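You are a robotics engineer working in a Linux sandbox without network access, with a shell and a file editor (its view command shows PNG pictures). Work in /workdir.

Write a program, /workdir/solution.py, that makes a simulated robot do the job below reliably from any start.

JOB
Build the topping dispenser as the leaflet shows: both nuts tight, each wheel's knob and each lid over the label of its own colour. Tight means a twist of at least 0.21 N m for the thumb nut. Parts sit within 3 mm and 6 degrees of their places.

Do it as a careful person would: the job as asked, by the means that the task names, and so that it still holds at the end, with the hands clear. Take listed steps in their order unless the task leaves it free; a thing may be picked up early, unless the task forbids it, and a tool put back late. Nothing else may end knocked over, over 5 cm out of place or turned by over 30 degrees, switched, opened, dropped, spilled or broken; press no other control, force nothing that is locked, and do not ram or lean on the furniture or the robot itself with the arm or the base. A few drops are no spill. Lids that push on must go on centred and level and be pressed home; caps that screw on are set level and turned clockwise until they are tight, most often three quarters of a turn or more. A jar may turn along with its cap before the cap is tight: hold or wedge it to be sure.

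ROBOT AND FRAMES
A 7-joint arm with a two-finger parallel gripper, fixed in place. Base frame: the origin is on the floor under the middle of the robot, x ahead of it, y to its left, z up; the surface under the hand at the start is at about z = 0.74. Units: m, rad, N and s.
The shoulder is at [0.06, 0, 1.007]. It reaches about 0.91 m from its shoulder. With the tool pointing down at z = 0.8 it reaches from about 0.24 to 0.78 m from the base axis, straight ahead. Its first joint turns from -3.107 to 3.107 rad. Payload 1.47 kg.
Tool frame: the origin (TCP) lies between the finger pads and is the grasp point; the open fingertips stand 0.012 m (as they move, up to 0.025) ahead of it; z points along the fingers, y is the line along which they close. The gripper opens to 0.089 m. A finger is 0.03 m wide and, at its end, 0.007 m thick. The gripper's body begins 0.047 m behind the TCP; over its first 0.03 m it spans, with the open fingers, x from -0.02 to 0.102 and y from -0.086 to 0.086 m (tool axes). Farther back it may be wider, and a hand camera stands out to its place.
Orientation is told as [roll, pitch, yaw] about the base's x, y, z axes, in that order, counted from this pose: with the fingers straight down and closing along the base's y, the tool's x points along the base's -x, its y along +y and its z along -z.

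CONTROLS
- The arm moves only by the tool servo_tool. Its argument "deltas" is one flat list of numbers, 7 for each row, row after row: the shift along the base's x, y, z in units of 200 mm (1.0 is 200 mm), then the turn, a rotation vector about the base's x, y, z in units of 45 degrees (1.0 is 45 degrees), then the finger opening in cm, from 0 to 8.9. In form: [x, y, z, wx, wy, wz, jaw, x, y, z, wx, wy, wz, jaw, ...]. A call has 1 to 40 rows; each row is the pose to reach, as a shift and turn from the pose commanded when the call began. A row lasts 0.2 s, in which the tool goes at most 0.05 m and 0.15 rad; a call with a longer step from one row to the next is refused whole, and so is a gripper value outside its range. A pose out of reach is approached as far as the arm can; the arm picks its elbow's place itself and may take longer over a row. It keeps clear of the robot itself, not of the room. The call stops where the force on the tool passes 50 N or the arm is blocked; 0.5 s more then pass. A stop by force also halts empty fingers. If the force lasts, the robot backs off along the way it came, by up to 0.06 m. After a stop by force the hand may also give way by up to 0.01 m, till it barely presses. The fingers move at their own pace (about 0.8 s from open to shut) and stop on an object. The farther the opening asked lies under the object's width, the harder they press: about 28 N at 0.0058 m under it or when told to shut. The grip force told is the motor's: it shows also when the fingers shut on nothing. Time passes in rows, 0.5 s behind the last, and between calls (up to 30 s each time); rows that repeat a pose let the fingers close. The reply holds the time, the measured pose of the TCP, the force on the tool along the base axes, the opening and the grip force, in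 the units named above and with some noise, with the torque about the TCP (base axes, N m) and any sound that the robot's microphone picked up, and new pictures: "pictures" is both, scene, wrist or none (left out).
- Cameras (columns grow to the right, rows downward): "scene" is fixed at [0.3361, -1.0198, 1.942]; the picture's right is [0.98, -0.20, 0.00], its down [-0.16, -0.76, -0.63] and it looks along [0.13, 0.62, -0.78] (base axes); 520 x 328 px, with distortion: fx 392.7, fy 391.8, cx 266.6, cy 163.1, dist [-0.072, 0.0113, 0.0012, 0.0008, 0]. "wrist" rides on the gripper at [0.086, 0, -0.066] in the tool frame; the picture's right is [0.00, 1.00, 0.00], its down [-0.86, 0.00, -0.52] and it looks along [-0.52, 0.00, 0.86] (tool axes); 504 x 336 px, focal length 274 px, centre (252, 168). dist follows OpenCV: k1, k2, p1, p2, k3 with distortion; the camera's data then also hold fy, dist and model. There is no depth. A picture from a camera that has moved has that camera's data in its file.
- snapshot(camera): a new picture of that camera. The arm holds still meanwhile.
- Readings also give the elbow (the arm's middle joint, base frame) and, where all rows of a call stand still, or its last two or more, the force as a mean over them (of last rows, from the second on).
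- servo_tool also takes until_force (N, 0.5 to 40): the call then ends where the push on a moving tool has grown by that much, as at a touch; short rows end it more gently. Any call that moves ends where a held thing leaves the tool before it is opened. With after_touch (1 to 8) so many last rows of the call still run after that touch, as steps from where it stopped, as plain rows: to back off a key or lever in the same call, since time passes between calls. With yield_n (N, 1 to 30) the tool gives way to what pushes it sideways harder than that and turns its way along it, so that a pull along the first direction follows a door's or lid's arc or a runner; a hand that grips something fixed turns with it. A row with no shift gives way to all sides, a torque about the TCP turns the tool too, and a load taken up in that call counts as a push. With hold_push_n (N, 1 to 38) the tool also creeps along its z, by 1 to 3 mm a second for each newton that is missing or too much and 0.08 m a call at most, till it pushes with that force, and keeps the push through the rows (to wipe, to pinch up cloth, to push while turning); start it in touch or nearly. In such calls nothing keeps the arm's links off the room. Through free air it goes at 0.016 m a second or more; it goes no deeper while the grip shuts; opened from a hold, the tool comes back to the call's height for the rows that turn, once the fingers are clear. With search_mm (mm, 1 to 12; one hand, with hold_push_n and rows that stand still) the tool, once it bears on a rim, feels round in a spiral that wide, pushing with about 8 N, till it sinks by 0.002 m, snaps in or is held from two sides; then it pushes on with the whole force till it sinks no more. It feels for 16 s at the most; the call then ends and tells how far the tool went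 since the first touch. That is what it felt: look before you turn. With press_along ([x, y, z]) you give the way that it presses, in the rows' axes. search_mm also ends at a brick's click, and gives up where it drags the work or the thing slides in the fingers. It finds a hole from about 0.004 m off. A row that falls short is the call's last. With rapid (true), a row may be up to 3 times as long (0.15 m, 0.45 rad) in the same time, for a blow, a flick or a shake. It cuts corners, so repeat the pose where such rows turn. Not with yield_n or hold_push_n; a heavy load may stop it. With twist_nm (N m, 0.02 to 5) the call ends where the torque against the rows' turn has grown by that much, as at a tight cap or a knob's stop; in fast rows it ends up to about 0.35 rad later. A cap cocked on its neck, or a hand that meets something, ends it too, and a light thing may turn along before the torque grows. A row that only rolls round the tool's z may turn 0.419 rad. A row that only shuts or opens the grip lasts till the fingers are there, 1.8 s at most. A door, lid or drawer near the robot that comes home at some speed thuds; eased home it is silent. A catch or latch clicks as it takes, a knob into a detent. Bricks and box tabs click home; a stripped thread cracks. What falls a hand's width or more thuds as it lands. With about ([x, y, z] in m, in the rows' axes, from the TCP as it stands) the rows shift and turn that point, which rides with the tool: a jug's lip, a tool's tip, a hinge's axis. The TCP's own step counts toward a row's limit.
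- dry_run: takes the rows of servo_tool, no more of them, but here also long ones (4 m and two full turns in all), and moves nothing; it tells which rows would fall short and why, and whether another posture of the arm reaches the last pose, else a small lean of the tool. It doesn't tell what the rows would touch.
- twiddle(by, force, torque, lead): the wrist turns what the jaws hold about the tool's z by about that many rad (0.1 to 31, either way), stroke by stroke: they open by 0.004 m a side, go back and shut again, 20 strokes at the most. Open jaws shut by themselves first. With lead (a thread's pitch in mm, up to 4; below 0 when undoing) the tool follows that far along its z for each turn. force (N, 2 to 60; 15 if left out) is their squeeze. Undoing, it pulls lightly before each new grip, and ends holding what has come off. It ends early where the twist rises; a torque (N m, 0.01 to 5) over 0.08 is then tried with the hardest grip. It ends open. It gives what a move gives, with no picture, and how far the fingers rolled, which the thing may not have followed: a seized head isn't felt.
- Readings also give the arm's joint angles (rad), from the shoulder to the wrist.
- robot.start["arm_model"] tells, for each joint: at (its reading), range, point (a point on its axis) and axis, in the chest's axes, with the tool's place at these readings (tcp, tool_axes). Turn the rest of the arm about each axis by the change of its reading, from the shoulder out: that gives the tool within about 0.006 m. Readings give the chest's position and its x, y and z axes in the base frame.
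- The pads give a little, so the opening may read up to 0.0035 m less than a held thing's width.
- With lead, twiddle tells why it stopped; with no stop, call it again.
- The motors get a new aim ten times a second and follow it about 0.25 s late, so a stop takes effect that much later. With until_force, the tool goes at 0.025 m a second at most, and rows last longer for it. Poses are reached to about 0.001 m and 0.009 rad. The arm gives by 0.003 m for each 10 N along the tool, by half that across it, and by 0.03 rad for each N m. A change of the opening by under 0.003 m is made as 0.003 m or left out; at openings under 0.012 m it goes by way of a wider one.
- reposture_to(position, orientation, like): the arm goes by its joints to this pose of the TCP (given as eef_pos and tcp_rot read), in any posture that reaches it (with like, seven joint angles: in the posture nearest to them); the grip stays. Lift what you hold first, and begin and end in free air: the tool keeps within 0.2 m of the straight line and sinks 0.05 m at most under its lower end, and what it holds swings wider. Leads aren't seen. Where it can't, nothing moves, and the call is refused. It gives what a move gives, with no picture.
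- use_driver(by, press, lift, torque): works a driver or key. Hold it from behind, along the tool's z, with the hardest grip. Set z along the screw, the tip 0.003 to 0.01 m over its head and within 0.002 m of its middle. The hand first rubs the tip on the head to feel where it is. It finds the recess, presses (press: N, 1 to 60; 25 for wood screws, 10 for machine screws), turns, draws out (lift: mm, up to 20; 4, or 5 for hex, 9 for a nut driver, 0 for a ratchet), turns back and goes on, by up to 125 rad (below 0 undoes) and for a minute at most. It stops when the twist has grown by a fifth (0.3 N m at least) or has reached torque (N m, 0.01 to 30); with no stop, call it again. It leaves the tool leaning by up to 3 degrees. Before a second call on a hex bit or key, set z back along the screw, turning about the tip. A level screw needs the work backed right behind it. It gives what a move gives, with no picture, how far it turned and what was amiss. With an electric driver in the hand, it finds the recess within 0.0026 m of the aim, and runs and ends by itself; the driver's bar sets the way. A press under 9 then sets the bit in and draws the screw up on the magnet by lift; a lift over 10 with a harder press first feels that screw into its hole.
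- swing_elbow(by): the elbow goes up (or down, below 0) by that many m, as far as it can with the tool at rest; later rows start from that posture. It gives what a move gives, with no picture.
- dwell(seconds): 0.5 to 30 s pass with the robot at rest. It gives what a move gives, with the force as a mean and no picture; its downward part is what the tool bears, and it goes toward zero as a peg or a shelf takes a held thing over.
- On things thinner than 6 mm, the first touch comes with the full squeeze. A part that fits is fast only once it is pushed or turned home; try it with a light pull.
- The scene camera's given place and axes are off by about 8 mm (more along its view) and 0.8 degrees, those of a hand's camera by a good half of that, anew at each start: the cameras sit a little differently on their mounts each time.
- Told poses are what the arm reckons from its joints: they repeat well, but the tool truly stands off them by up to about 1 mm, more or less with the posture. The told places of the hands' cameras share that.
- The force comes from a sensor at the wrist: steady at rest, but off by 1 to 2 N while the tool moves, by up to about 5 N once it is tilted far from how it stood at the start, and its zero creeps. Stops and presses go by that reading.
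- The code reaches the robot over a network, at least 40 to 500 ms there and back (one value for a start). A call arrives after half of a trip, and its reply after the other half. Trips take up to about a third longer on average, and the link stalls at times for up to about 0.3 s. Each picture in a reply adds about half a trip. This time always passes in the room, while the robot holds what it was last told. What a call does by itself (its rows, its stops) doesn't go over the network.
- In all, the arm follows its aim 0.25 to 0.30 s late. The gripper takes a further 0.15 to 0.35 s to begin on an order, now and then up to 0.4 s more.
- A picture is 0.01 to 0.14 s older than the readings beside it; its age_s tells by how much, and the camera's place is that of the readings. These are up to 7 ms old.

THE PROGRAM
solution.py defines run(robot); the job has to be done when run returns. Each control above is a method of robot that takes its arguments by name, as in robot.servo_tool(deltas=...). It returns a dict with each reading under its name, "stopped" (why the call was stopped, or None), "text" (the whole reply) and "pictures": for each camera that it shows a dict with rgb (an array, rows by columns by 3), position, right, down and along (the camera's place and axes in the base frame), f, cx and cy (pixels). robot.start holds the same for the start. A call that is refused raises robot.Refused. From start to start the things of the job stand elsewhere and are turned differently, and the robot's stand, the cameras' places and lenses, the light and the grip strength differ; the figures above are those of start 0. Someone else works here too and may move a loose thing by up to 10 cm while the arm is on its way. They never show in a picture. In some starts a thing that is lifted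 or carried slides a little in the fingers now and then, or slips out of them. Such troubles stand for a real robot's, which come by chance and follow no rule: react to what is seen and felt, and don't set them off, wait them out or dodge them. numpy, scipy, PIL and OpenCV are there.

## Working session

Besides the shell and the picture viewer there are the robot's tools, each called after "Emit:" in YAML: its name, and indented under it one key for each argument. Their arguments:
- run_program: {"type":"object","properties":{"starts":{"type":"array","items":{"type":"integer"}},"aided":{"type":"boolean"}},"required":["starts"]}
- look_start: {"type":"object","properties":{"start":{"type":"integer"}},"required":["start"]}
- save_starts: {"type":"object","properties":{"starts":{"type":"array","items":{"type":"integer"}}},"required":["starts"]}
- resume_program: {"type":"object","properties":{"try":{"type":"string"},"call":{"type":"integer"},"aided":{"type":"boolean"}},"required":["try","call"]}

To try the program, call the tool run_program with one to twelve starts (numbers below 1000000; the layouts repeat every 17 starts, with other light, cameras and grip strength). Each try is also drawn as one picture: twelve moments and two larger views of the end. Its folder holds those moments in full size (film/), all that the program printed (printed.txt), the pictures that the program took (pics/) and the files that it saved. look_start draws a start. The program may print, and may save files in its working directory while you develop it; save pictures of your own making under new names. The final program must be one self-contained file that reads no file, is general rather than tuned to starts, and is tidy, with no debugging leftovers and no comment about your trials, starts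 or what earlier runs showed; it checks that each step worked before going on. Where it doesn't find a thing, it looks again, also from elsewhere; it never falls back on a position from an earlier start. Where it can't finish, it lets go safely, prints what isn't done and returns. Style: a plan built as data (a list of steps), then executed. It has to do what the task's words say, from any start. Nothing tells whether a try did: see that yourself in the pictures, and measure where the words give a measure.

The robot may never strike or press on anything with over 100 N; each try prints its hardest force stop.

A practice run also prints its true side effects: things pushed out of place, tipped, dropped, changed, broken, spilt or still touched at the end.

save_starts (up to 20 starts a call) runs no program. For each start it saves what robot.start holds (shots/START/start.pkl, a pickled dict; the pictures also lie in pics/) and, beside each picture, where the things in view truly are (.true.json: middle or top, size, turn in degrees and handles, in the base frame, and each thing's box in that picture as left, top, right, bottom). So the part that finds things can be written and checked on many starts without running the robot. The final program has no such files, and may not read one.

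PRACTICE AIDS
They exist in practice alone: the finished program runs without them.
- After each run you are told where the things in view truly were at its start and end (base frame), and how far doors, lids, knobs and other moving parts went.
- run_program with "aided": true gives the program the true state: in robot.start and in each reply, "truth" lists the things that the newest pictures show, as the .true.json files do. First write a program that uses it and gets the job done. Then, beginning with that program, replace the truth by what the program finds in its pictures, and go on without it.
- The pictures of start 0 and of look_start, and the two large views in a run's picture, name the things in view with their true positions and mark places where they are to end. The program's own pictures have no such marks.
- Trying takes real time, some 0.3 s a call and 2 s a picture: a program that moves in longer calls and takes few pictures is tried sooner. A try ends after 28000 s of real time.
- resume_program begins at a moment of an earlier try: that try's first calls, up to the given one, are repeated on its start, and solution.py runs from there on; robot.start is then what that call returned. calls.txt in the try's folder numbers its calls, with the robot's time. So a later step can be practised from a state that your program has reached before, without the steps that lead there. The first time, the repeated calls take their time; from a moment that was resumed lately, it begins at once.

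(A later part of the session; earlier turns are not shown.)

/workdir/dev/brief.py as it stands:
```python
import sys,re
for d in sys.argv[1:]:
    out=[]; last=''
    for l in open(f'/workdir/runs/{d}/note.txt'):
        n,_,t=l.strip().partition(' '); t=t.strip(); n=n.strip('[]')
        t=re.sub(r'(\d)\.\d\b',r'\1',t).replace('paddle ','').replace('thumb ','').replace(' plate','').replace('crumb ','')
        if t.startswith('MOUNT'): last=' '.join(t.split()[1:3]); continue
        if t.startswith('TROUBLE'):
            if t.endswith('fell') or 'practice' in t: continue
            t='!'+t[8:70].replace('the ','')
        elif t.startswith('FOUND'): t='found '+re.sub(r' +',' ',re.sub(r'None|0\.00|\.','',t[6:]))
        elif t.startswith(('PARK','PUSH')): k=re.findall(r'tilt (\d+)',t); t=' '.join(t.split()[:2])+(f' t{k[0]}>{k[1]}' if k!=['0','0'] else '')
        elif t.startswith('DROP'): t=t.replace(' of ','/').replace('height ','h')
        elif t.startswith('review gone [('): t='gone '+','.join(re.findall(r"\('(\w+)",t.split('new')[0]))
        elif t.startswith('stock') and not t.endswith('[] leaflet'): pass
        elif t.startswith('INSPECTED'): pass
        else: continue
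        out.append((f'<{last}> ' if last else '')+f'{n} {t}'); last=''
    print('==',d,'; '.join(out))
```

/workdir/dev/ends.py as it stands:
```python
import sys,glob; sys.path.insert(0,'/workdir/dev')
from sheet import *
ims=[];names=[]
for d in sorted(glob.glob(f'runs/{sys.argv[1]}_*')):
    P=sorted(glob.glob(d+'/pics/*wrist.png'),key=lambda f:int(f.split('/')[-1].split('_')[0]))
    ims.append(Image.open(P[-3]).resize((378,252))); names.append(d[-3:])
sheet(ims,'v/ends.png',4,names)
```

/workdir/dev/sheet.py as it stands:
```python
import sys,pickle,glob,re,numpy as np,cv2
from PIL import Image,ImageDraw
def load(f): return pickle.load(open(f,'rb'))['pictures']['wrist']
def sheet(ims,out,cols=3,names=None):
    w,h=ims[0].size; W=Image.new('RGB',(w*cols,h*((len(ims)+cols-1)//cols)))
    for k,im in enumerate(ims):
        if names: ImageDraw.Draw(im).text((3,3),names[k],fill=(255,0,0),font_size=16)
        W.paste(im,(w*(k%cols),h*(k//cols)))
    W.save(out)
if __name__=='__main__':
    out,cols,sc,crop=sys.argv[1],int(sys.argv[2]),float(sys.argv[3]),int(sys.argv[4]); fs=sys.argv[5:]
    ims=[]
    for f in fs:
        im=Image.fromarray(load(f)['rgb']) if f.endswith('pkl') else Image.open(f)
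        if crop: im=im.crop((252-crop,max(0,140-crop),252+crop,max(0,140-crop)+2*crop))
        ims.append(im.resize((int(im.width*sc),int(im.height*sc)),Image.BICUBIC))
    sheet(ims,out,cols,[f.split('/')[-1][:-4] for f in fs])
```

Emit:
run_program:
  starts: [803,806,815,800,801,804,807,808,809,810,812,813]

```text
start 803: the program ran to its end; ended at 1337 s after 443 calls; force stops 0; side effects: none; picture: runs/034_start803/film.png
truly, at the start (base frame, m): dispenser stand middle [0.448, -0.324, 0.801], turned -93.0 degrees; crumb tray middle [0.397, -0.636, 0.748], turned -95.0 degrees; tray grate middle [0.48, -0.637, 0.749], turned -94.0 degrees; bridge plate middle [0.321, -0.306, 0.756], turned 84.0 degrees; chute middle [0.444, 0.161, 0.77], turned -84.0 degrees; purple paddle wheel middle [0.555, -0.662, 0.757], turned -14.0 degrees; hopper middle [0.59, 0.018, 0.789], turned 157.0 degrees; purple hopper lid middle [0.306, -0.084, 0.752], turned 179.0 degrees; chute middle [0.676, 0.12, 0.77], turned -55.0 degrees; orange paddle wheel middle [0.266, -0.674, 0.757], turned 60.0 degrees; hopper middle [0.59, -0.185, 0.789], turned 7.0 degrees; orange hopper lid middle [0.477, -0.015, 0.752], turned -101.0 degrees; chute middle [0.57, -0.077, 0.77], turned -1.0 degrees; green paddle wheel middle [0.312, -0.55, 0.757], turned -48.0 degrees; hopper middle [0.584, -0.314, 0.789], turned -131.0 degrees; green hopper lid middle [0.347, 0.035, 0.752], turned -141.0 degrees
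truly, at the end (base frame, m): dispenser stand middle [0.448, -0.324, 0.801], turned -93.0 degrees; crumb tray middle [0.456, -0.324, 0.762], turned -93.0 degrees; tray grate middle [0.456, -0.324, 0.767], turned -93.0 degrees; bridge plate middle [0.456, -0.323, 0.844], turned 87.0 degrees; chute middle [0.461, -0.244, 0.856], turned -93.0 degrees; purple paddle wheel middle [0.452, -0.243, 0.872], turned -93.0 degrees; hopper middle [0.461, -0.244, 0.927], turned 88.0 degrees; purple hopper lid middle [0.461, -0.245, 0.981], turned 88.0 degrees; chute middle [0.457, -0.324, 0.856], turned -93.0 degrees; orange paddle wheel middle [0.447, -0.324, 0.872], turned -93.0 degrees; hopper middle [0.457, -0.324, 0.927], turned -93.0 degrees; orange hopper lid middle [0.457, -0.325, 0.981], turned -93.0 degrees; chute middle [0.453, -0.404, 0.856], turned 87.0 degrees; green paddle wheel middle [0.443, -0.403, 0.872], turned -93.0 degrees; hopper middle [0.453, -0.404, 0.927], turned 87.0 degrees; green hopper lid middle [0.454, -0.404, 0.981], turned 87.0 degrees
find the stand and read its labels: the stand is not to be seen
The dispenser is built.

start 806: the program ran to its end; ended at 1563 s after 507 calls; force stops 0; side effects: none; picture: runs/034_start806/film.png
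truly, at the start (base frame, m): dispenser stand middle [0.574, 0.067, 0.801], turned -98.0 degrees; crumb tray middle [0.569, -0.305, 0.748], turned -90.0 degrees; tray grate middle [0.762, -0.288, 0.749], turned -11.0 degrees; bridge plate middle [0.425, 0.077, 0.756], turned -92.0 degrees; chute middle [0.498, 0.455, 0.77], turned 75.0 degrees; purple paddle wheel middle [0.434, -0.289, 0.757], turned -95.0 degrees; hopper middle [0.701, 0.404, 0.789], turned -174.0 degrees; purple hopper lid middle [0.761, 0.276, 0.752], turned 141.0 degrees; chute middle [0.448, 0.383, 0.77], turned -100.0 degrees; orange paddle wheel middle [0.451, -0.437, 0.757], turned 148.0 degrees; hopper middle [0.583, 0.417, 0.789], turned 97.0 degrees; orange hopper lid middle [0.812, 0.384, 0.752], turned -90.0 degrees; chute middle [0.464, 0.285, 0.77], turned -91.0 degrees; green paddle wheel middle [0.479, -0.19, 0.757], turned 164.0 degrees; hopper middle [0.553, 0.299, 0.789], turned -87.0 degrees; green hopper lid middle [0.757, 0.107, 0.752], turned -16.0 degrees
truly, at the end (base frame, m): dispenser stand middle [0.573, 0.067, 0.801], turned -98.0 degrees; crumb tray middle [0.581, 0.065, 0.762], turned -98.0 degrees; tray grate middle [0.582, 0.065, 0.767], turned 82.0 degrees; bridge plate middle [0.581, 0.066, 0.844], turned -98.0 degrees; chute middle [0.571, -0.013, 0.856], turned -98.0 degrees; purple paddle wheel middle [0.583, 0.147, 0.872], turned -98.0 degrees; hopper middle [0.571, -0.014, 0.927], turned -98.0 degrees; purple hopper lid middle [0.593, 0.146, 0.981], turned 83.0 degrees; chute middle [0.592, 0.146, 0.856], turned -98.0 degrees; orange paddle wheel middle [0.573, 0.068, 0.872], turned -98.0 degrees; hopper middle [0.593, 0.146, 0.927], turned 83.0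 degrees; orange hopper lid middle [0.582, 0.066, 0.981], turned -98.0 degrees; chute middle [0.582, 0.066, 0.856], turned 82.0 degrees; green paddle wheel middle [0.562, -0.012, 0.872], turned -98.0 degrees; hopper middle [0.582, 0.067, 0.927], turned -98.0 degrees; green hopper lid middle [0.571, -0.013, 0.981], turned -98.0 degrees
mount the middle chute: the part slipped out of the fingers
mount the right hopper: the hopper is not where it was
mount the right hopper: something is in the way where the hopper was to be put down
The dispenser is built.

start 815: the program ran to its end; ended at 1345 s after 418 calls; force stops 0; side effects: none; picture: runs/034_start815/film.png
truly, at the start (base frame, m): dispenser stand middle [0.588, 0.048, 0.801], turned -96.0 degrees; crumb tray middle [0.604, -0.324, 0.748], turned -70.0 degrees; tray grate middle [0.737, -0.311, 0.749], turned -79.0 degrees; bridge plate middle [0.425, 0.008, 0.756], turned -83.0 degrees; chute middle [0.431, 0.489, 0.77], turned -150.0 degrees; purple paddle wheel middle [0.428, -0.272, 0.757], turned -50.0 degrees; hopper middle [0.632, 0.426, 0.789], turned -89.0 degrees; purple hopper lid middle [0.591, 0.297, 0.752], turned -84.0 degrees; chute middle [0.417, 0.376, 0.77], turned 147.0 degrees; orange paddle wheel middle [0.463, -0.355, 0.757], turned -88.0 degrees; hopper middle [0.691, 0.33, 0.789], turned 44.0 degrees; orange hopper lid middle [0.526, 0.491, 0.752], turned 146.0 degrees; chute middle [0.418, 0.282, 0.77], turned -100.0 degrees; green paddle wheel middle [0.446, -0.459, 0.757], turned 154.0 degrees; hopper middle [0.856, 0.333, 0.789], turned 113.0 degrees; green hopper lid middle [0.515, 0.387, 0.752], turned -88.0 degrees
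truly, at the end (base frame, m): dispenser stand middle [0.588, 0.048, 0.801], turned -96.0 degrees; crumb tray middle [0.596, 0.047, 0.762], turned -96.0 degrees; tray grate middle [0.596, 0.048, 0.767], turned -97.0 degrees; bridge plate middle [0.597, 0.047, 0.844], turned -97.0 degrees; chute middle [0.588, -0.032, 0.856], turned 83.0 degrees; purple paddle wheel middle [0.596, 0.128, 0.872], turned -96.0 degrees; hopper middle [0.588, -0.032, 0.927], turned -97.0 degrees; purple hopper lid middle [0.607, 0.127, 0.981], turned -96.0 degrees; chute middle [0.606, 0.127, 0.856], turned 84.0 degrees; orange paddle wheel middle [0.588, 0.049, 0.872], turned -97.0 degrees; hopper middle [0.597, 0.048, 0.927], turned 83.0 degrees; orange hopper lid middle [0.598, 0.048, 0.981], turned 83.0 degrees; chute middle [0.597, 0.048, 0.856], turned -97.0 degrees; green paddle wheel middle [0.578, -0.03, 0.872], turned -97.0 degrees; hopper middle [0.607, 0.127, 0.927], turned 84.0 degrees; green hopper lid middle [0.588, -0.032, 0.981], turned -97.0 degrees
mount the crumb tray: the crumb tray was not between the fingers
The dispenser is built.

start 800: the program ran to its end; ended at 1352 s after 461 calls; force stops 0; side effects: none; picture: runs/034_start800/film.png
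truly, at the start (base frame, m): dispenser stand middle [0.502, -0.023, 0.801], turned -86.0 degrees; crumb tray middle [0.488, -0.381, 0.748], turned -83.0 degrees; tray grate middle [0.751, -0.398, 0.749], turned 76.0 degrees; bridge plate middle [0.384, -0.046, 0.756], turned -85.0 degrees; chute middle [0.737, 0.346, 0.77], turned -58.0 degrees; purple paddle wheel middle [0.383, -0.387, 0.757], turned -92.0 degrees; hopper middle [0.645, 0.211, 0.789], turned 138.0 degrees; purple hopper lid middle [0.65, 0.046, 0.752], turned -121.0 degrees; chute middle [0.485, 0.396, 0.77], turned -169.0 degrees; orange paddle wheel middle [0.391, -0.496, 0.757], turned 45.0 degrees; hopper middle [0.558, 0.296, 0.789], turned -81.0 degrees; orange hopper lid middle [0.343, 0.386, 0.752], turned -146.0 degrees; chute middle [0.363, 0.18, 0.77], turned -107.0 degrees; green paddle wheel middle [0.367, -0.277, 0.757], turned 161.0 degrees; hopper middle [0.53, 0.208, 0.789], turned 162.0 degrees; green hopper lid middle [0.34, 0.298, 0.752], turned -85.0 degrees
truly, at the end (base frame, m): dispenser stand middle [0.501, -0.023, 0.801], turned -86.0 degrees; crumb tray middle [0.509, -0.022, 0.762], turned -86.0 degrees; tray grate middle [0.509, -0.022, 0.767], turned 94.0 degrees; bridge plate middle [0.509, -0.021, 0.844], turned -86.0 degrees; chute middle [0.515, -0.102, 0.856], turned -86.0 degrees; purple paddle wheel middle [0.494, 0.057, 0.872], turned -85.0 degrees; hopper middle [0.504, 0.058, 0.927], turned 94.0 degrees; purple hopper lid middle [0.504, 0.057, 0.981], turned 94.0 degrees; chute middle [0.504, 0.058, 0.856], turned 94.0 degrees; orange paddle wheel middle [0.5, -0.023, 0.872], turned -86.0 degrees; hopper middle [0.51, -0.022, 0.927], turned -86.0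 degrees; orange hopper lid middle [0.51, -0.022, 0.981], turned 94.0 degrees; chute middle [0.509, -0.022, 0.856], turned -86.0 degrees; green paddle wheel middle [0.506, -0.103, 0.872], turned -86.0 degrees; hopper middle [0.515, -0.102, 0.927], turned 94.0 degrees; green hopper lid middle [0.516, -0.102, 0.981], turned -86.0 degrees
mount the left lid: the part slipped out of the fingers
The dispenser is built.

start 801: the program ran to its end; ended at 1326 s after 426 calls; force stops 0; side effects: none; picture: runs/034_start801/film.png
truly, at the start (base frame, m): dispenser stand middle [0.592, -0.021, 0.801], turned -78.0 degrees; crumb tray middle [0.621, -0.402, 0.748], turned -78.0 degrees; tray grate middle [0.748, -0.346, 0.749], turned 110.0 degrees; bridge plate middle [0.442, -0.083, 0.756], turned -84.0 degrees; chute middle [0.501, 0.201, 0.77], turned -55.0 degrees; purple paddle wheel middle [0.514, -0.382, 0.757], turned -58.0 degrees; hopper middle [0.733, 0.317, 0.789], turned 175.0 degrees; purple hopper lid middle [0.421, 0.15, 0.752], turned 1.0 degrees; chute middle [0.621, 0.374, 0.77], turned -168.0 degrees; orange paddle wheel middle [0.491, -0.486, 0.757], turned 29.0 degrees; hopper middle [0.379, 0.291, 0.789], turned 5.0 degrees; orange hopper lid middle [0.706, 0.42, 0.752], turned -10.0 degrees; chute middle [0.702, 0.159, 0.77], turned -167.0 degrees; green paddle wheel middle [0.5, -0.298, 0.757], turned -92.0 degrees; hopper middle [0.605, 0.231, 0.789], turned -150.0 degrees; green hopper lid middle [0.464, 0.387, 0.752], turned -79.0 degrees
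truly, at the end (base frame, m): dispenser stand middle [0.591, -0.021, 0.801], turned -77.0 degrees; crumb tray middle [0.6, -0.018, 0.762], turned -77.0 degrees; tray grate middle [0.599, -0.018, 0.767], turned 103.0 degrees; bridge plate middle [0.6, -0.019, 0.844], turned -77.0 degrees; chute middle [0.618, -0.097, 0.856], turned -78.0 degrees; purple paddle wheel middle [0.575, 0.057, 0.872], turned -78.0 degrees; hopper middle [0.617, -0.098, 0.927], turned 102.0 degrees; purple hopper lid middle [0.584, 0.059, 0.981], turned 103.0 degrees; chute middle [0.583, 0.059, 0.856], turned 102.0 degrees; orange paddle wheel middle [0.592, -0.02, 0.872], turned -77.0 degrees; hopper middle [0.601, -0.019, 0.927], turned -77.0 degrees; orange hopper lid middle [0.601, -0.019, 0.981], turned -78.0 degrees; chute middle [0.601, -0.019, 0.856], turned 103.0 degrees; green paddle wheel middle [0.608, -0.1, 0.872], turned -78.0 degrees; hopper middle [0.583, 0.059, 0.927], turned -77.0 degrees; green hopper lid middle [0.618, -0.097, 0.981], turned -78.0 degrees
mount the left lid: the lid was not between the fingers
The dispenser is built.

start 804: the program ran to its end; ended at 1214 s after 378 calls; force stops 0; side effects: none; picture: runs/034_start804/film.png
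truly, at the start (base frame, m): dispenser stand middle [0.569, 0.089, 0.801], turned -89.0 degrees; crumb tray middle [0.589, -0.253, 0.748], turned -86.0 degrees; tray grate middle [0.772, -0.286, 0.749], turned 173.0 degrees; bridge plate middle [0.407, 0.061, 0.756], turned -82.0 degrees; chute middle [0.345, 0.475, 0.77], turned 47.0 degrees; purple paddle wheel middle [0.483, -0.267, 0.757], turned 111.0 degrees; hopper middle [0.644, 0.533, 0.789], turned -173.0 degrees; purple hopper lid middle [0.37, 0.29, 0.752], turned 142.0 degrees; chute middle [0.385, 0.388, 0.77], turned 11.0 degrees; orange paddle wheel middle [0.482, -0.419, 0.757], turned -167.0 degrees; hopper middle [0.754, 0.348, 0.789], turned 25.0 degrees; orange hopper lid middle [0.553, 0.486, 0.752], turned 34.0 degrees; chute middle [0.695, 0.169, 0.77], turned 163.0 degrees; green paddle wheel middle [0.462, -0.152, 0.757], turned -112.0 degrees; hopper middle [0.636, 0.366, 0.789], turned -112.0 degrees; green hopper lid middle [0.479, 0.326, 0.752], turned 57.0 degrees
truly, at the end (base frame, m): dispenser stand middle [0.569, 0.089, 0.801], turned -89.0 degrees; crumb tray middle [0.577, 0.088, 0.762], turned -89.0 degrees; tray grate middle [0.576, 0.088, 0.767], turned -89.0 degrees; bridge plate middle [0.577, 0.088, 0.844], turned -88.0 degrees; purple paddle wheel middle [0.566, 0.167, 0.872], turned -89.0 degrees; hopper middle [0.58, 0.008, 0.927], turned 92.0 degrees; purple hopper lid middle [0.576, 0.168, 0.981], turned 92.0 degrees; chute middle [0.575, 0.168, 0.856], turned -88.0 degrees; orange paddle wheel middle [0.568, 0.088, 0.872], turned -89.0 degrees; hopper middle [0.576, 0.168, 0.927], turned 92.0 degrees; orange hopper lid middle [0.578, 0.088, 0.981], turned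 -89.0 degrees; chute middle [0.577, 0.088, 0.856], turned 91.0 degrees; green paddle wheel middle [0.57, 0.008, 0.872], turned -88.0 degrees; hopper middle [0.577, 0.088, 0.927], turned -89.0 degrees; green hopper lid middle [0.58, 0.007, 0.981], turned 92.0 degrees; thumb nut middle [0.58, -0.059, 0.856], turned 11.0 degrees
The dispenser is built.

start 807: the program ran to its end; ended at 1477 s after 491 calls; force stops 0; side effects: none; picture: runs/034_start807/film.png
truly, at the start (base frame, m): dispenser stand middle [0.484, 0.022, 0.801], turned -90.0 degrees; crumb tray middle [0.554, -0.42, 0.748], turned 89.0 degrees; tray grate middle [0.727, -0.333, 0.749], turned -35.0 degrees; bridge plate middle [0.352, 0.024, 0.756], turned -86.0 degrees; chute middle [0.66, 0.405, 0.77], turned -66.0 degrees; purple paddle wheel middle [0.401, -0.341, 0.757], turned -96.0 degrees; hopper middle [0.564, 0.496, 0.789], turned 105.0 degrees; purple hopper lid middle [0.521, 0.271, 0.752], turned -40.0 degrees; chute middle [0.423, 0.246, 0.77], turned 150.0 degrees; orange paddle wheel middle [0.394, -0.487, 0.757], turned 84.0 degrees; hopper middle [0.559, 0.401, 0.789], turned 75.0 degrees; orange hopper lid middle [0.434, 0.366, 0.752], turned 7.0 degrees; chute middle [0.334, 0.271, 0.77], turned 3.0 degrees; green paddle wheel middle [0.404, -0.233, 0.757], turned 82.0 degrees; hopper middle [0.648, 0.259, 0.789], turned -91.0 degrees; green hopper lid middle [0.364, 0.479, 0.752], turned 107.0 degrees
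truly, at the end (base frame, m): dispenser stand middle [0.484, 0.022, 0.801], turned -90.0 degrees; crumb tray middle [0.492, 0.021, 0.762], turned 90.0 degrees; tray grate middle [0.491, 0.021, 0.767], turned -90.0 degrees; bridge plate middle [0.492, 0.023, 0.844], turned -90.0 degrees; chute middle [0.492, -0.057, 0.856], turned -90.0 degrees; purple paddle wheel middle [0.483, 0.103, 0.872], turned -91.0 degrees; hopper middle [0.492, -0.057, 0.927], turned 90.0 degrees; purple hopper lid middle [0.492, 0.103, 0.981], turned -91.0 degrees; chute middle [0.492, 0.103, 0.856], turned 89.0 degrees; orange paddle wheel middle [0.483, 0.023, 0.872], turned -90.0 degrees; hopper middle [0.492, 0.023, 0.927], turned 90.0 degrees; orange hopper lid middle [0.492, 0.023, 0.981], turned -90.0 degrees; chute middle [0.492, 0.023, 0.856], turned -90.0 degrees; green paddle wheel middle [0.482, -0.057, 0.872], turned -90.0 degrees; hopper middle [0.492, 0.103, 0.927], turned -91.0 degrees; green hopper lid middle [0.492, -0.057, 0.981], turned 90.0 degrees
mount the grate: the part slipped out of the fingers
mount the right thumb nut: the part slipped out of the fingers
mount the left hopper: the part slipped out of the fingers
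The dispenser is built.

start 808: the program ran to its end; ended at 1448 s after 452 calls; force stops 0; side effects: none; picture: runs/034_start808/film.png
truly, at the start (base frame, m): dispenser stand middle [0.571, 0.134, 0.801], turned -79.0 degrees; crumb tray middle [0.572, -0.19, 0.748], turned -90.0 degrees; tray grate middle [0.729, -0.185, 0.749], turned 135.0 degrees; bridge plate middle [0.386, 0.224, 0.756], turned -78.0 degrees; chute middle [0.365, 0.46, 0.77], turned 24.0 degrees; purple paddle wheel middle [0.429, -0.22, 0.757], turned -80.0 degrees; hopper middle [0.661, 0.609, 0.789], turned 97.0 degrees; purple hopper lid middle [0.701, 0.436, 0.752], turned -113.0 degrees; chute middle [0.469, 0.365, 0.77], turned -154.0 degrees; orange paddle wheel middle [0.475, -0.345, 0.757], turned 152.0 degrees; hopper middle [0.469, 0.47, 0.789], turned 10.0 degrees; orange hopper lid middle [0.495, 0.561, 0.752], turned -95.0 degrees; chute middle [0.39, 0.562, 0.77], turned -35.0 degrees; green paddle wheel middle [0.441, -0.056, 0.757], turned 2.0 degrees; hopper middle [0.564, 0.407, 0.789], turned -16.0 degrees; green hopper lid middle [0.706, 0.338, 0.752], turned -162.0 degrees
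truly, at the end (base frame, m): dispenser stand middle [0.571, 0.134, 0.801], turned -79.0 degrees; crumb tray middle [0.58, 0.135, 0.762], turned -79.0 degrees; tray grate middle [0.58, 0.135, 0.767], turned 101.0 degrees; bridge plate middle [0.58, 0.136, 0.844], turned -79.0 degrees; chute middle [0.58, 0.136, 0.856], turned -79.0 degrees; purple paddle wheel middle [0.555, 0.213, 0.872], turned -79.0 degrees; hopper middle [0.595, 0.057, 0.927], turned 101.0 degrees; purple hopper lid middle [0.565, 0.214, 0.981], turned -79.0 degrees; chute middle [0.596, 0.057, 0.856], turned 101.0 degrees; orange paddle wheel middle [0.571, 0.134, 0.872], turned -79.0 degrees; hopper middle [0.565, 0.214, 0.927], turned -79.0 degrees; orange hopper lid middle [0.58, 0.135, 0.981], turned -79.0 degrees; chute middle [0.564, 0.214, 0.856], turned -79.0 degrees; green paddle wheel middle [0.587, 0.055, 0.872], turned -79.0 degrees; hopper middle [0.58, 0.135, 0.927], turned -79.0 degrees; green hopper lid middle [0.596, 0.057, 0.981], turned -79.0 degrees
mount the middle hopper: the hopper does not sit in its place
The dispenser is built.

start 809: the program ran to its end; ended at 1801 s after 597 calls; force stops 0; side effects: none; picture: runs/034_start809/film.png
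truly, at the start (base frame, m): dispenser stand middle [0.501, -0.221, 0.801], turned -132.0 degrees; crumb tray middle [0.326, -0.501, 0.748], turned -126.0 degrees; tray grate middle [0.407, -0.558, 0.749], turned 53.0 degrees; bridge plate middle [0.358, -0.154, 0.755], turned -146.0 degrees; chute middle [0.881, -0.02, 0.77], turned 0.0 degrees; purple paddle wheel middle [0.252, -0.41, 0.757], turned -157.0 degrees; hopper middle [0.81, 0.067, 0.789], turned -88.0 degrees; purple hopper lid middle [0.661, -0.279, 0.752], turned 68.0 degrees; chute middle [0.508, 0.061, 0.77], turned -8.0 degrees; orange paddle wheel middle [0.174, -0.341, 0.757], turned 127.0 degrees; hopper middle [0.83, -0.167, 0.789], turned 14.0 degrees; orange hopper lid middle [0.699, 0.184, 0.752], turned 163.0 degrees; chute middle [0.584, 0.004, 0.77], turned -117.0 degrees; green paddle wheel middle [0.542, -0.421, 0.757], turned 45.0 degrees; hopper middle [0.753, -0.059, 0.789], turned 6.0 degrees; green hopper lid middle [0.628, 0.115, 0.752], turned -117.0 degrees
truly, at the end (base frame, m): dispenser stand middle [0.499, -0.22, 0.801], turned -132.0 degrees; crumb tray middle [0.504, -0.226, 0.762], turned -132.0 degrees; tray grate middle [0.505, -0.225, 0.767], turned 48.0 degrees; bridge plate middle [0.506, -0.225, 0.844], turned -132.0 degrees; chute middle [0.451, -0.285, 0.856], turned 47.0 degrees; purple paddle wheel middle [0.553, -0.16, 0.872], turned -132.0 degrees; hopper middle [0.451, -0.285, 0.927], turned -133.0 degrees; purple hopper lid middle [0.559, -0.167, 0.981], turned 48.0 degrees; chute middle [0.506, -0.226, 0.856], turned -132.0 degrees; orange paddle wheel middle [0.498, -0.22, 0.872], turned -132.0 degrees; hopper middle [0.559, -0.167, 0.927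], turned 48.0 degrees; orange hopper lid middle [0.506, -0.227, 0.981], turned 48.0 degrees; chute middle [0.56, -0.166, 0.856], turned -132.0 degrees; green paddle wheel middle [0.445, -0.278, 0.872], turned -133.0 degrees; hopper middle [0.506, -0.226, 0.927], turned 48.0 degrees; green hopper lid middle [0.451, -0.286, 0.981], turned -133.0 degrees
mount the right hopper: the part slipped out of the fingers
The dispenser is built.

start 810: the program ran to its end; ended at 1285 s after 430 calls; force stops 0; side effects: none; picture: runs/034_start810/film.png
truly, at the start (base frame, m): dispenser stand middle [0.555, -0.061, 0.801], turned -100.0 degrees; crumb tray middle [0.438, -0.396, 0.748], turned -103.0 degrees; tray grate middle [0.525, -0.426, 0.749], turned -100.0 degrees; bridge plate middle [0.406, -0.081, 0.756], turned -98.0 degrees; chute middle [0.47, 0.283, 0.77], turned 63.0 degrees; purple paddle wheel middle [0.336, -0.342, 0.757], turned -155.0 degrees; hopper middle [0.835, 0.201, 0.789], turned -101.0 degrees; purple hopper lid middle [0.6, 0.24, 0.752], turned 139.0 degrees; chute middle [0.682, 0.319, 0.77], turned 52.0 degrees; orange paddle wheel middle [0.635, -0.336, 0.757], turned -27.0 degrees; hopper middle [0.773, 0.105, 0.789], turned 144.0 degrees; orange hopper lid middle [0.864, 0.291, 0.752], turned 98.0 degrees; chute middle [0.421, 0.139, 0.77], turned 65.0 degrees; green paddle wheel middle [0.306, -0.538, 0.757], turned 138.0 degrees; hopper middle [0.67, -0.213, 0.789], turned -48.0 degrees; green hopper lid middle [0.511, 0.365, 0.752], turned 161.0 degrees
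truly, at the end (base frame, m): dispenser stand middle [0.555, -0.061, 0.801], turned -100.0 degrees; crumb tray middle [0.563, -0.063, 0.762], turned -100.0 degrees; tray grate middle [0.563, -0.063, 0.767], turned -100.0 degrees; bridge plate middle [0.564, -0.063, 0.844], turned -100.0 degrees; chute middle [0.578, 0.015, 0.856], turned 80.0 degrees; purple paddle wheel middle [0.569, 0.017, 0.872], turned -100.0 degrees; hopper middle [0.55, -0.142, 0.927], turned -99.0 degrees; purple hopper lid middle [0.579, 0.015, 0.981], turned 79.0 degrees; chute middle [0.55, -0.142, 0.856], turned 81.0 degrees; orange paddle wheel middle [0.555, -0.062, 0.872], turned -100.0 degrees; hopper middle [0.564, -0.064, 0.927], turned -100.0 degrees; orange hopper lid middle [0.564, -0.064, 0.981], turned 80.0 degrees; chute middle [0.564, -0.064, 0.856], turned 80.0 degrees; green paddle wheel middle [0.541, -0.141, 0.872], turned -99.0 degrees; hopper middle [0.578, 0.015, 0.927], turned -101.0 degrees; green hopper lid middle [0.551, -0.143, 0.981], turned 81.0 degrees
mount the left chute: the chute is not where it was
The dispenser is built.

start 812: the program ran to its end; ended at 1229 s after 383 calls; force stops 0; side effects: none; picture: runs/034_start812/film.png
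truly, at the start (base frame, m): dispenser stand middle [0.343, -0.383, 0.801], turned -143.0 degrees; crumb tray middle [0.024, -0.592, 0.748], turned -142.0 degrees; tray grate middle [0.117, -0.632, 0.749], turned -146.0 degrees; bridge plate middle [0.249, -0.28, 0.756], turned -143.0 degrees; chute middle [0.759, -0.431, 0.77], turned -49.0 degrees; purple paddle wheel middle [0.042, -0.483, 0.757], turned 123.0 degrees; hopper middle [0.579, -0.027, 0.789], turned -131.0 degrees; purple hopper lid middle [0.379, -0.55, 0.752], turned 72.0 degrees; chute middle [0.5, -0.097, 0.77], turned 153.0 degrees; orange paddle wheel middle [-0.118, -0.559, 0.757], turned 157.0 degrees; hopper middle [0.645, -0.356, 0.789], turned 23.0 degrees; orange hopper lid middle [0.662, -0.158, 0.752], turned -51.0 degrees; chute middle [0.421, -0.14, 0.77], turned -135.0 degrees; green paddle wheel middle [0.027, -0.394, 0.757], turned 45.0 degrees; hopper middle [0.69, -0.258, 0.789], turned 128.0 degrees; green hopper lid middle [0.544, -0.24, 0.752], turned -9.0 degrees
truly, at the end (base frame, m): dispenser stand middle [0.343, -0.383, 0.801], turned -143.0 degrees; crumb tray middle [0.348, -0.389, 0.762], turned -143.0 degrees; tray grate middle [0.347, -0.389, 0.767], turned -143.0 degrees; bridge plate middle [0.348, -0.389, 0.844], turned -143.0 degrees; chute middle [0.284, -0.438, 0.856], turned -143.0 degrees; purple paddle wheel middle [0.406, -0.334, 0.872], turned -143.0 degrees; hopper middle [0.348, -0.39, 0.927], turned -143.0 degrees; purple hopper lid middle [0.412, -0.342, 0.981], turned 37.0 degrees; chute middle [0.348, -0.39, 0.856], turned -143.0 degrees; orange paddle wheel middle [0.342, -0.382, 0.872], turned -143.0 degrees; hopper middle [0.284, -0.438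, 0.927], turned 37.0 degrees; orange hopper lid middle [0.349, -0.39, 0.981], turned -143.0 degrees; chute middle [0.412, -0.341, 0.856], turned -143.0 degrees; hopper middle [0.412, -0.342, 0.927], turned 37.0 degrees; green hopper lid middle [0.284, -0.439, 0.981], turned 37.0 degrees; thumb nut middle [0.466, -0.3, 0.856], turned 162.0 degrees
The dispenser is built.

start 813: the program ran to its end; ended at 1225 s after 400 calls; force stops 0; side effects: none; picture: runs/034_start813/film.png
truly, at the start (base frame, m): dispenser stand middle [0.579, -0.049, 0.801], turned -101.0 degrees; crumb tray middle [0.516, -0.386, 0.748], turned -106.0 degrees; tray grate middle [0.695, -0.426, 0.749], turned -11.0 degrees; bridge plate middle [0.456, -0.022, 0.756], turned -100.0 degrees; chute middle [0.524, 0.41, 0.77], turned 144.0 degrees; purple paddle wheel middle [0.415, -0.34, 0.757], turned 86.0 degrees; hopper middle [0.868, 0.314, 0.789], turned -82.0 degrees; purple hopper lid middle [0.732, -0.047, 0.752], turned 2.0 degrees; chute middle [0.659, 0.204, 0.77], turned -145.0 degrees; orange paddle wheel middle [0.373, -0.447, 0.757], turned -126.0 degrees; hopper middle [0.729, 0.293, 0.789], turned 132.0 degrees; orange hopper lid middle [0.63, 0.342, 0.752], turned -4.0 degrees; chute middle [0.558, 0.242, 0.77], turned -87.0 degrees; green paddle wheel middle [0.43, -0.27, 0.757], turned -97.0 degrees; hopper middle [0.748, 0.111, 0.789], turned 174.0 degrees; green hopper lid middle [0.834, 0.196, 0.752], turned 103.0 degrees
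truly, at the end (base frame, m): dispenser stand middle [0.579, -0.049, 0.801], turned -101.0 degrees; crumb tray middle [0.587, -0.051, 0.762], turned -101.0 degrees; tray grate middle [0.588, -0.051, 0.767], turned 79.0 degrees; bridge plate middle [0.586, -0.051, 0.844], turned -101.0 degrees; chute middle [0.602, 0.028, 0.856], turned 79.0 degrees; purple paddle wheel middle [0.593, 0.03, 0.872], turned -101.0 degrees; hopper middle [0.571, -0.129, 0.927], turned -101.0 degrees; purple hopper lid middle [0.602, 0.027, 0.981], turned 79.0 degrees; chute middle [0.571, -0.129, 0.856], turned -101.0 degrees; orange paddle wheel middle [0.578, -0.05, 0.872], turned -101.0 degrees; hopper middle [0.587, -0.051, 0.927], turned 79.0 degrees; orange hopper lid middle [0.587, -0.051, 0.981], turned -101.0 degrees; chute middle [0.587, -0.051, 0.856], turned -101.0 degrees; green paddle wheel middle [0.562, -0.127, 0.872], turned -101.0 degrees; hopper middle [0.602, 0.027, 0.927], turned -101.0 degrees; green hopper lid middle [0.572, -0.13, 0.981], turned 79.0 degrees
The dispenser is built.
```

```bash
cd /workdir; python dev/ends.py 034; python dev/brief.py 034_start803 034_start808 034_start815 034_start801 2>&1 | cut -c1-220 | head -70
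```

```text
== 034_start803 30 !stand is not to be seen; <grate 0> 131 PARK wheel; <nut 148> 186 PARK nut; <wheel 0> 283 PARK wheel; <lid 80> 440 INSPECTED t 1326
== 034_start808 <chute 80> 181 PARK chute; <hopper 0> 285 !hopper does not sit in its place; 313 found hopper [580 137 927] t0; <hopper 80> 329 PARK hopper; <lid -80> 355 PARK lid; <lid 80> 401 PARK lid; 449 INSPECTED t 
== 034_start815 <tray 0> 53 !tray was not between fingers; 82 found tray [ 568 -257 749] t0; <grate 0> 117 PARK hopper; <hopper 80> 320 PARK hopper; <lid 80> 415 INSPECTED t 1335
== 034_start801 <hopper 80> 287 PARK hopper; <lid -80> 317 !lid was not between fingers; 346 found lid -80 [436 201 753] t0; <lid 0> 363 PARK lid; <lid 80> 423 INSPECTED t 1316
```

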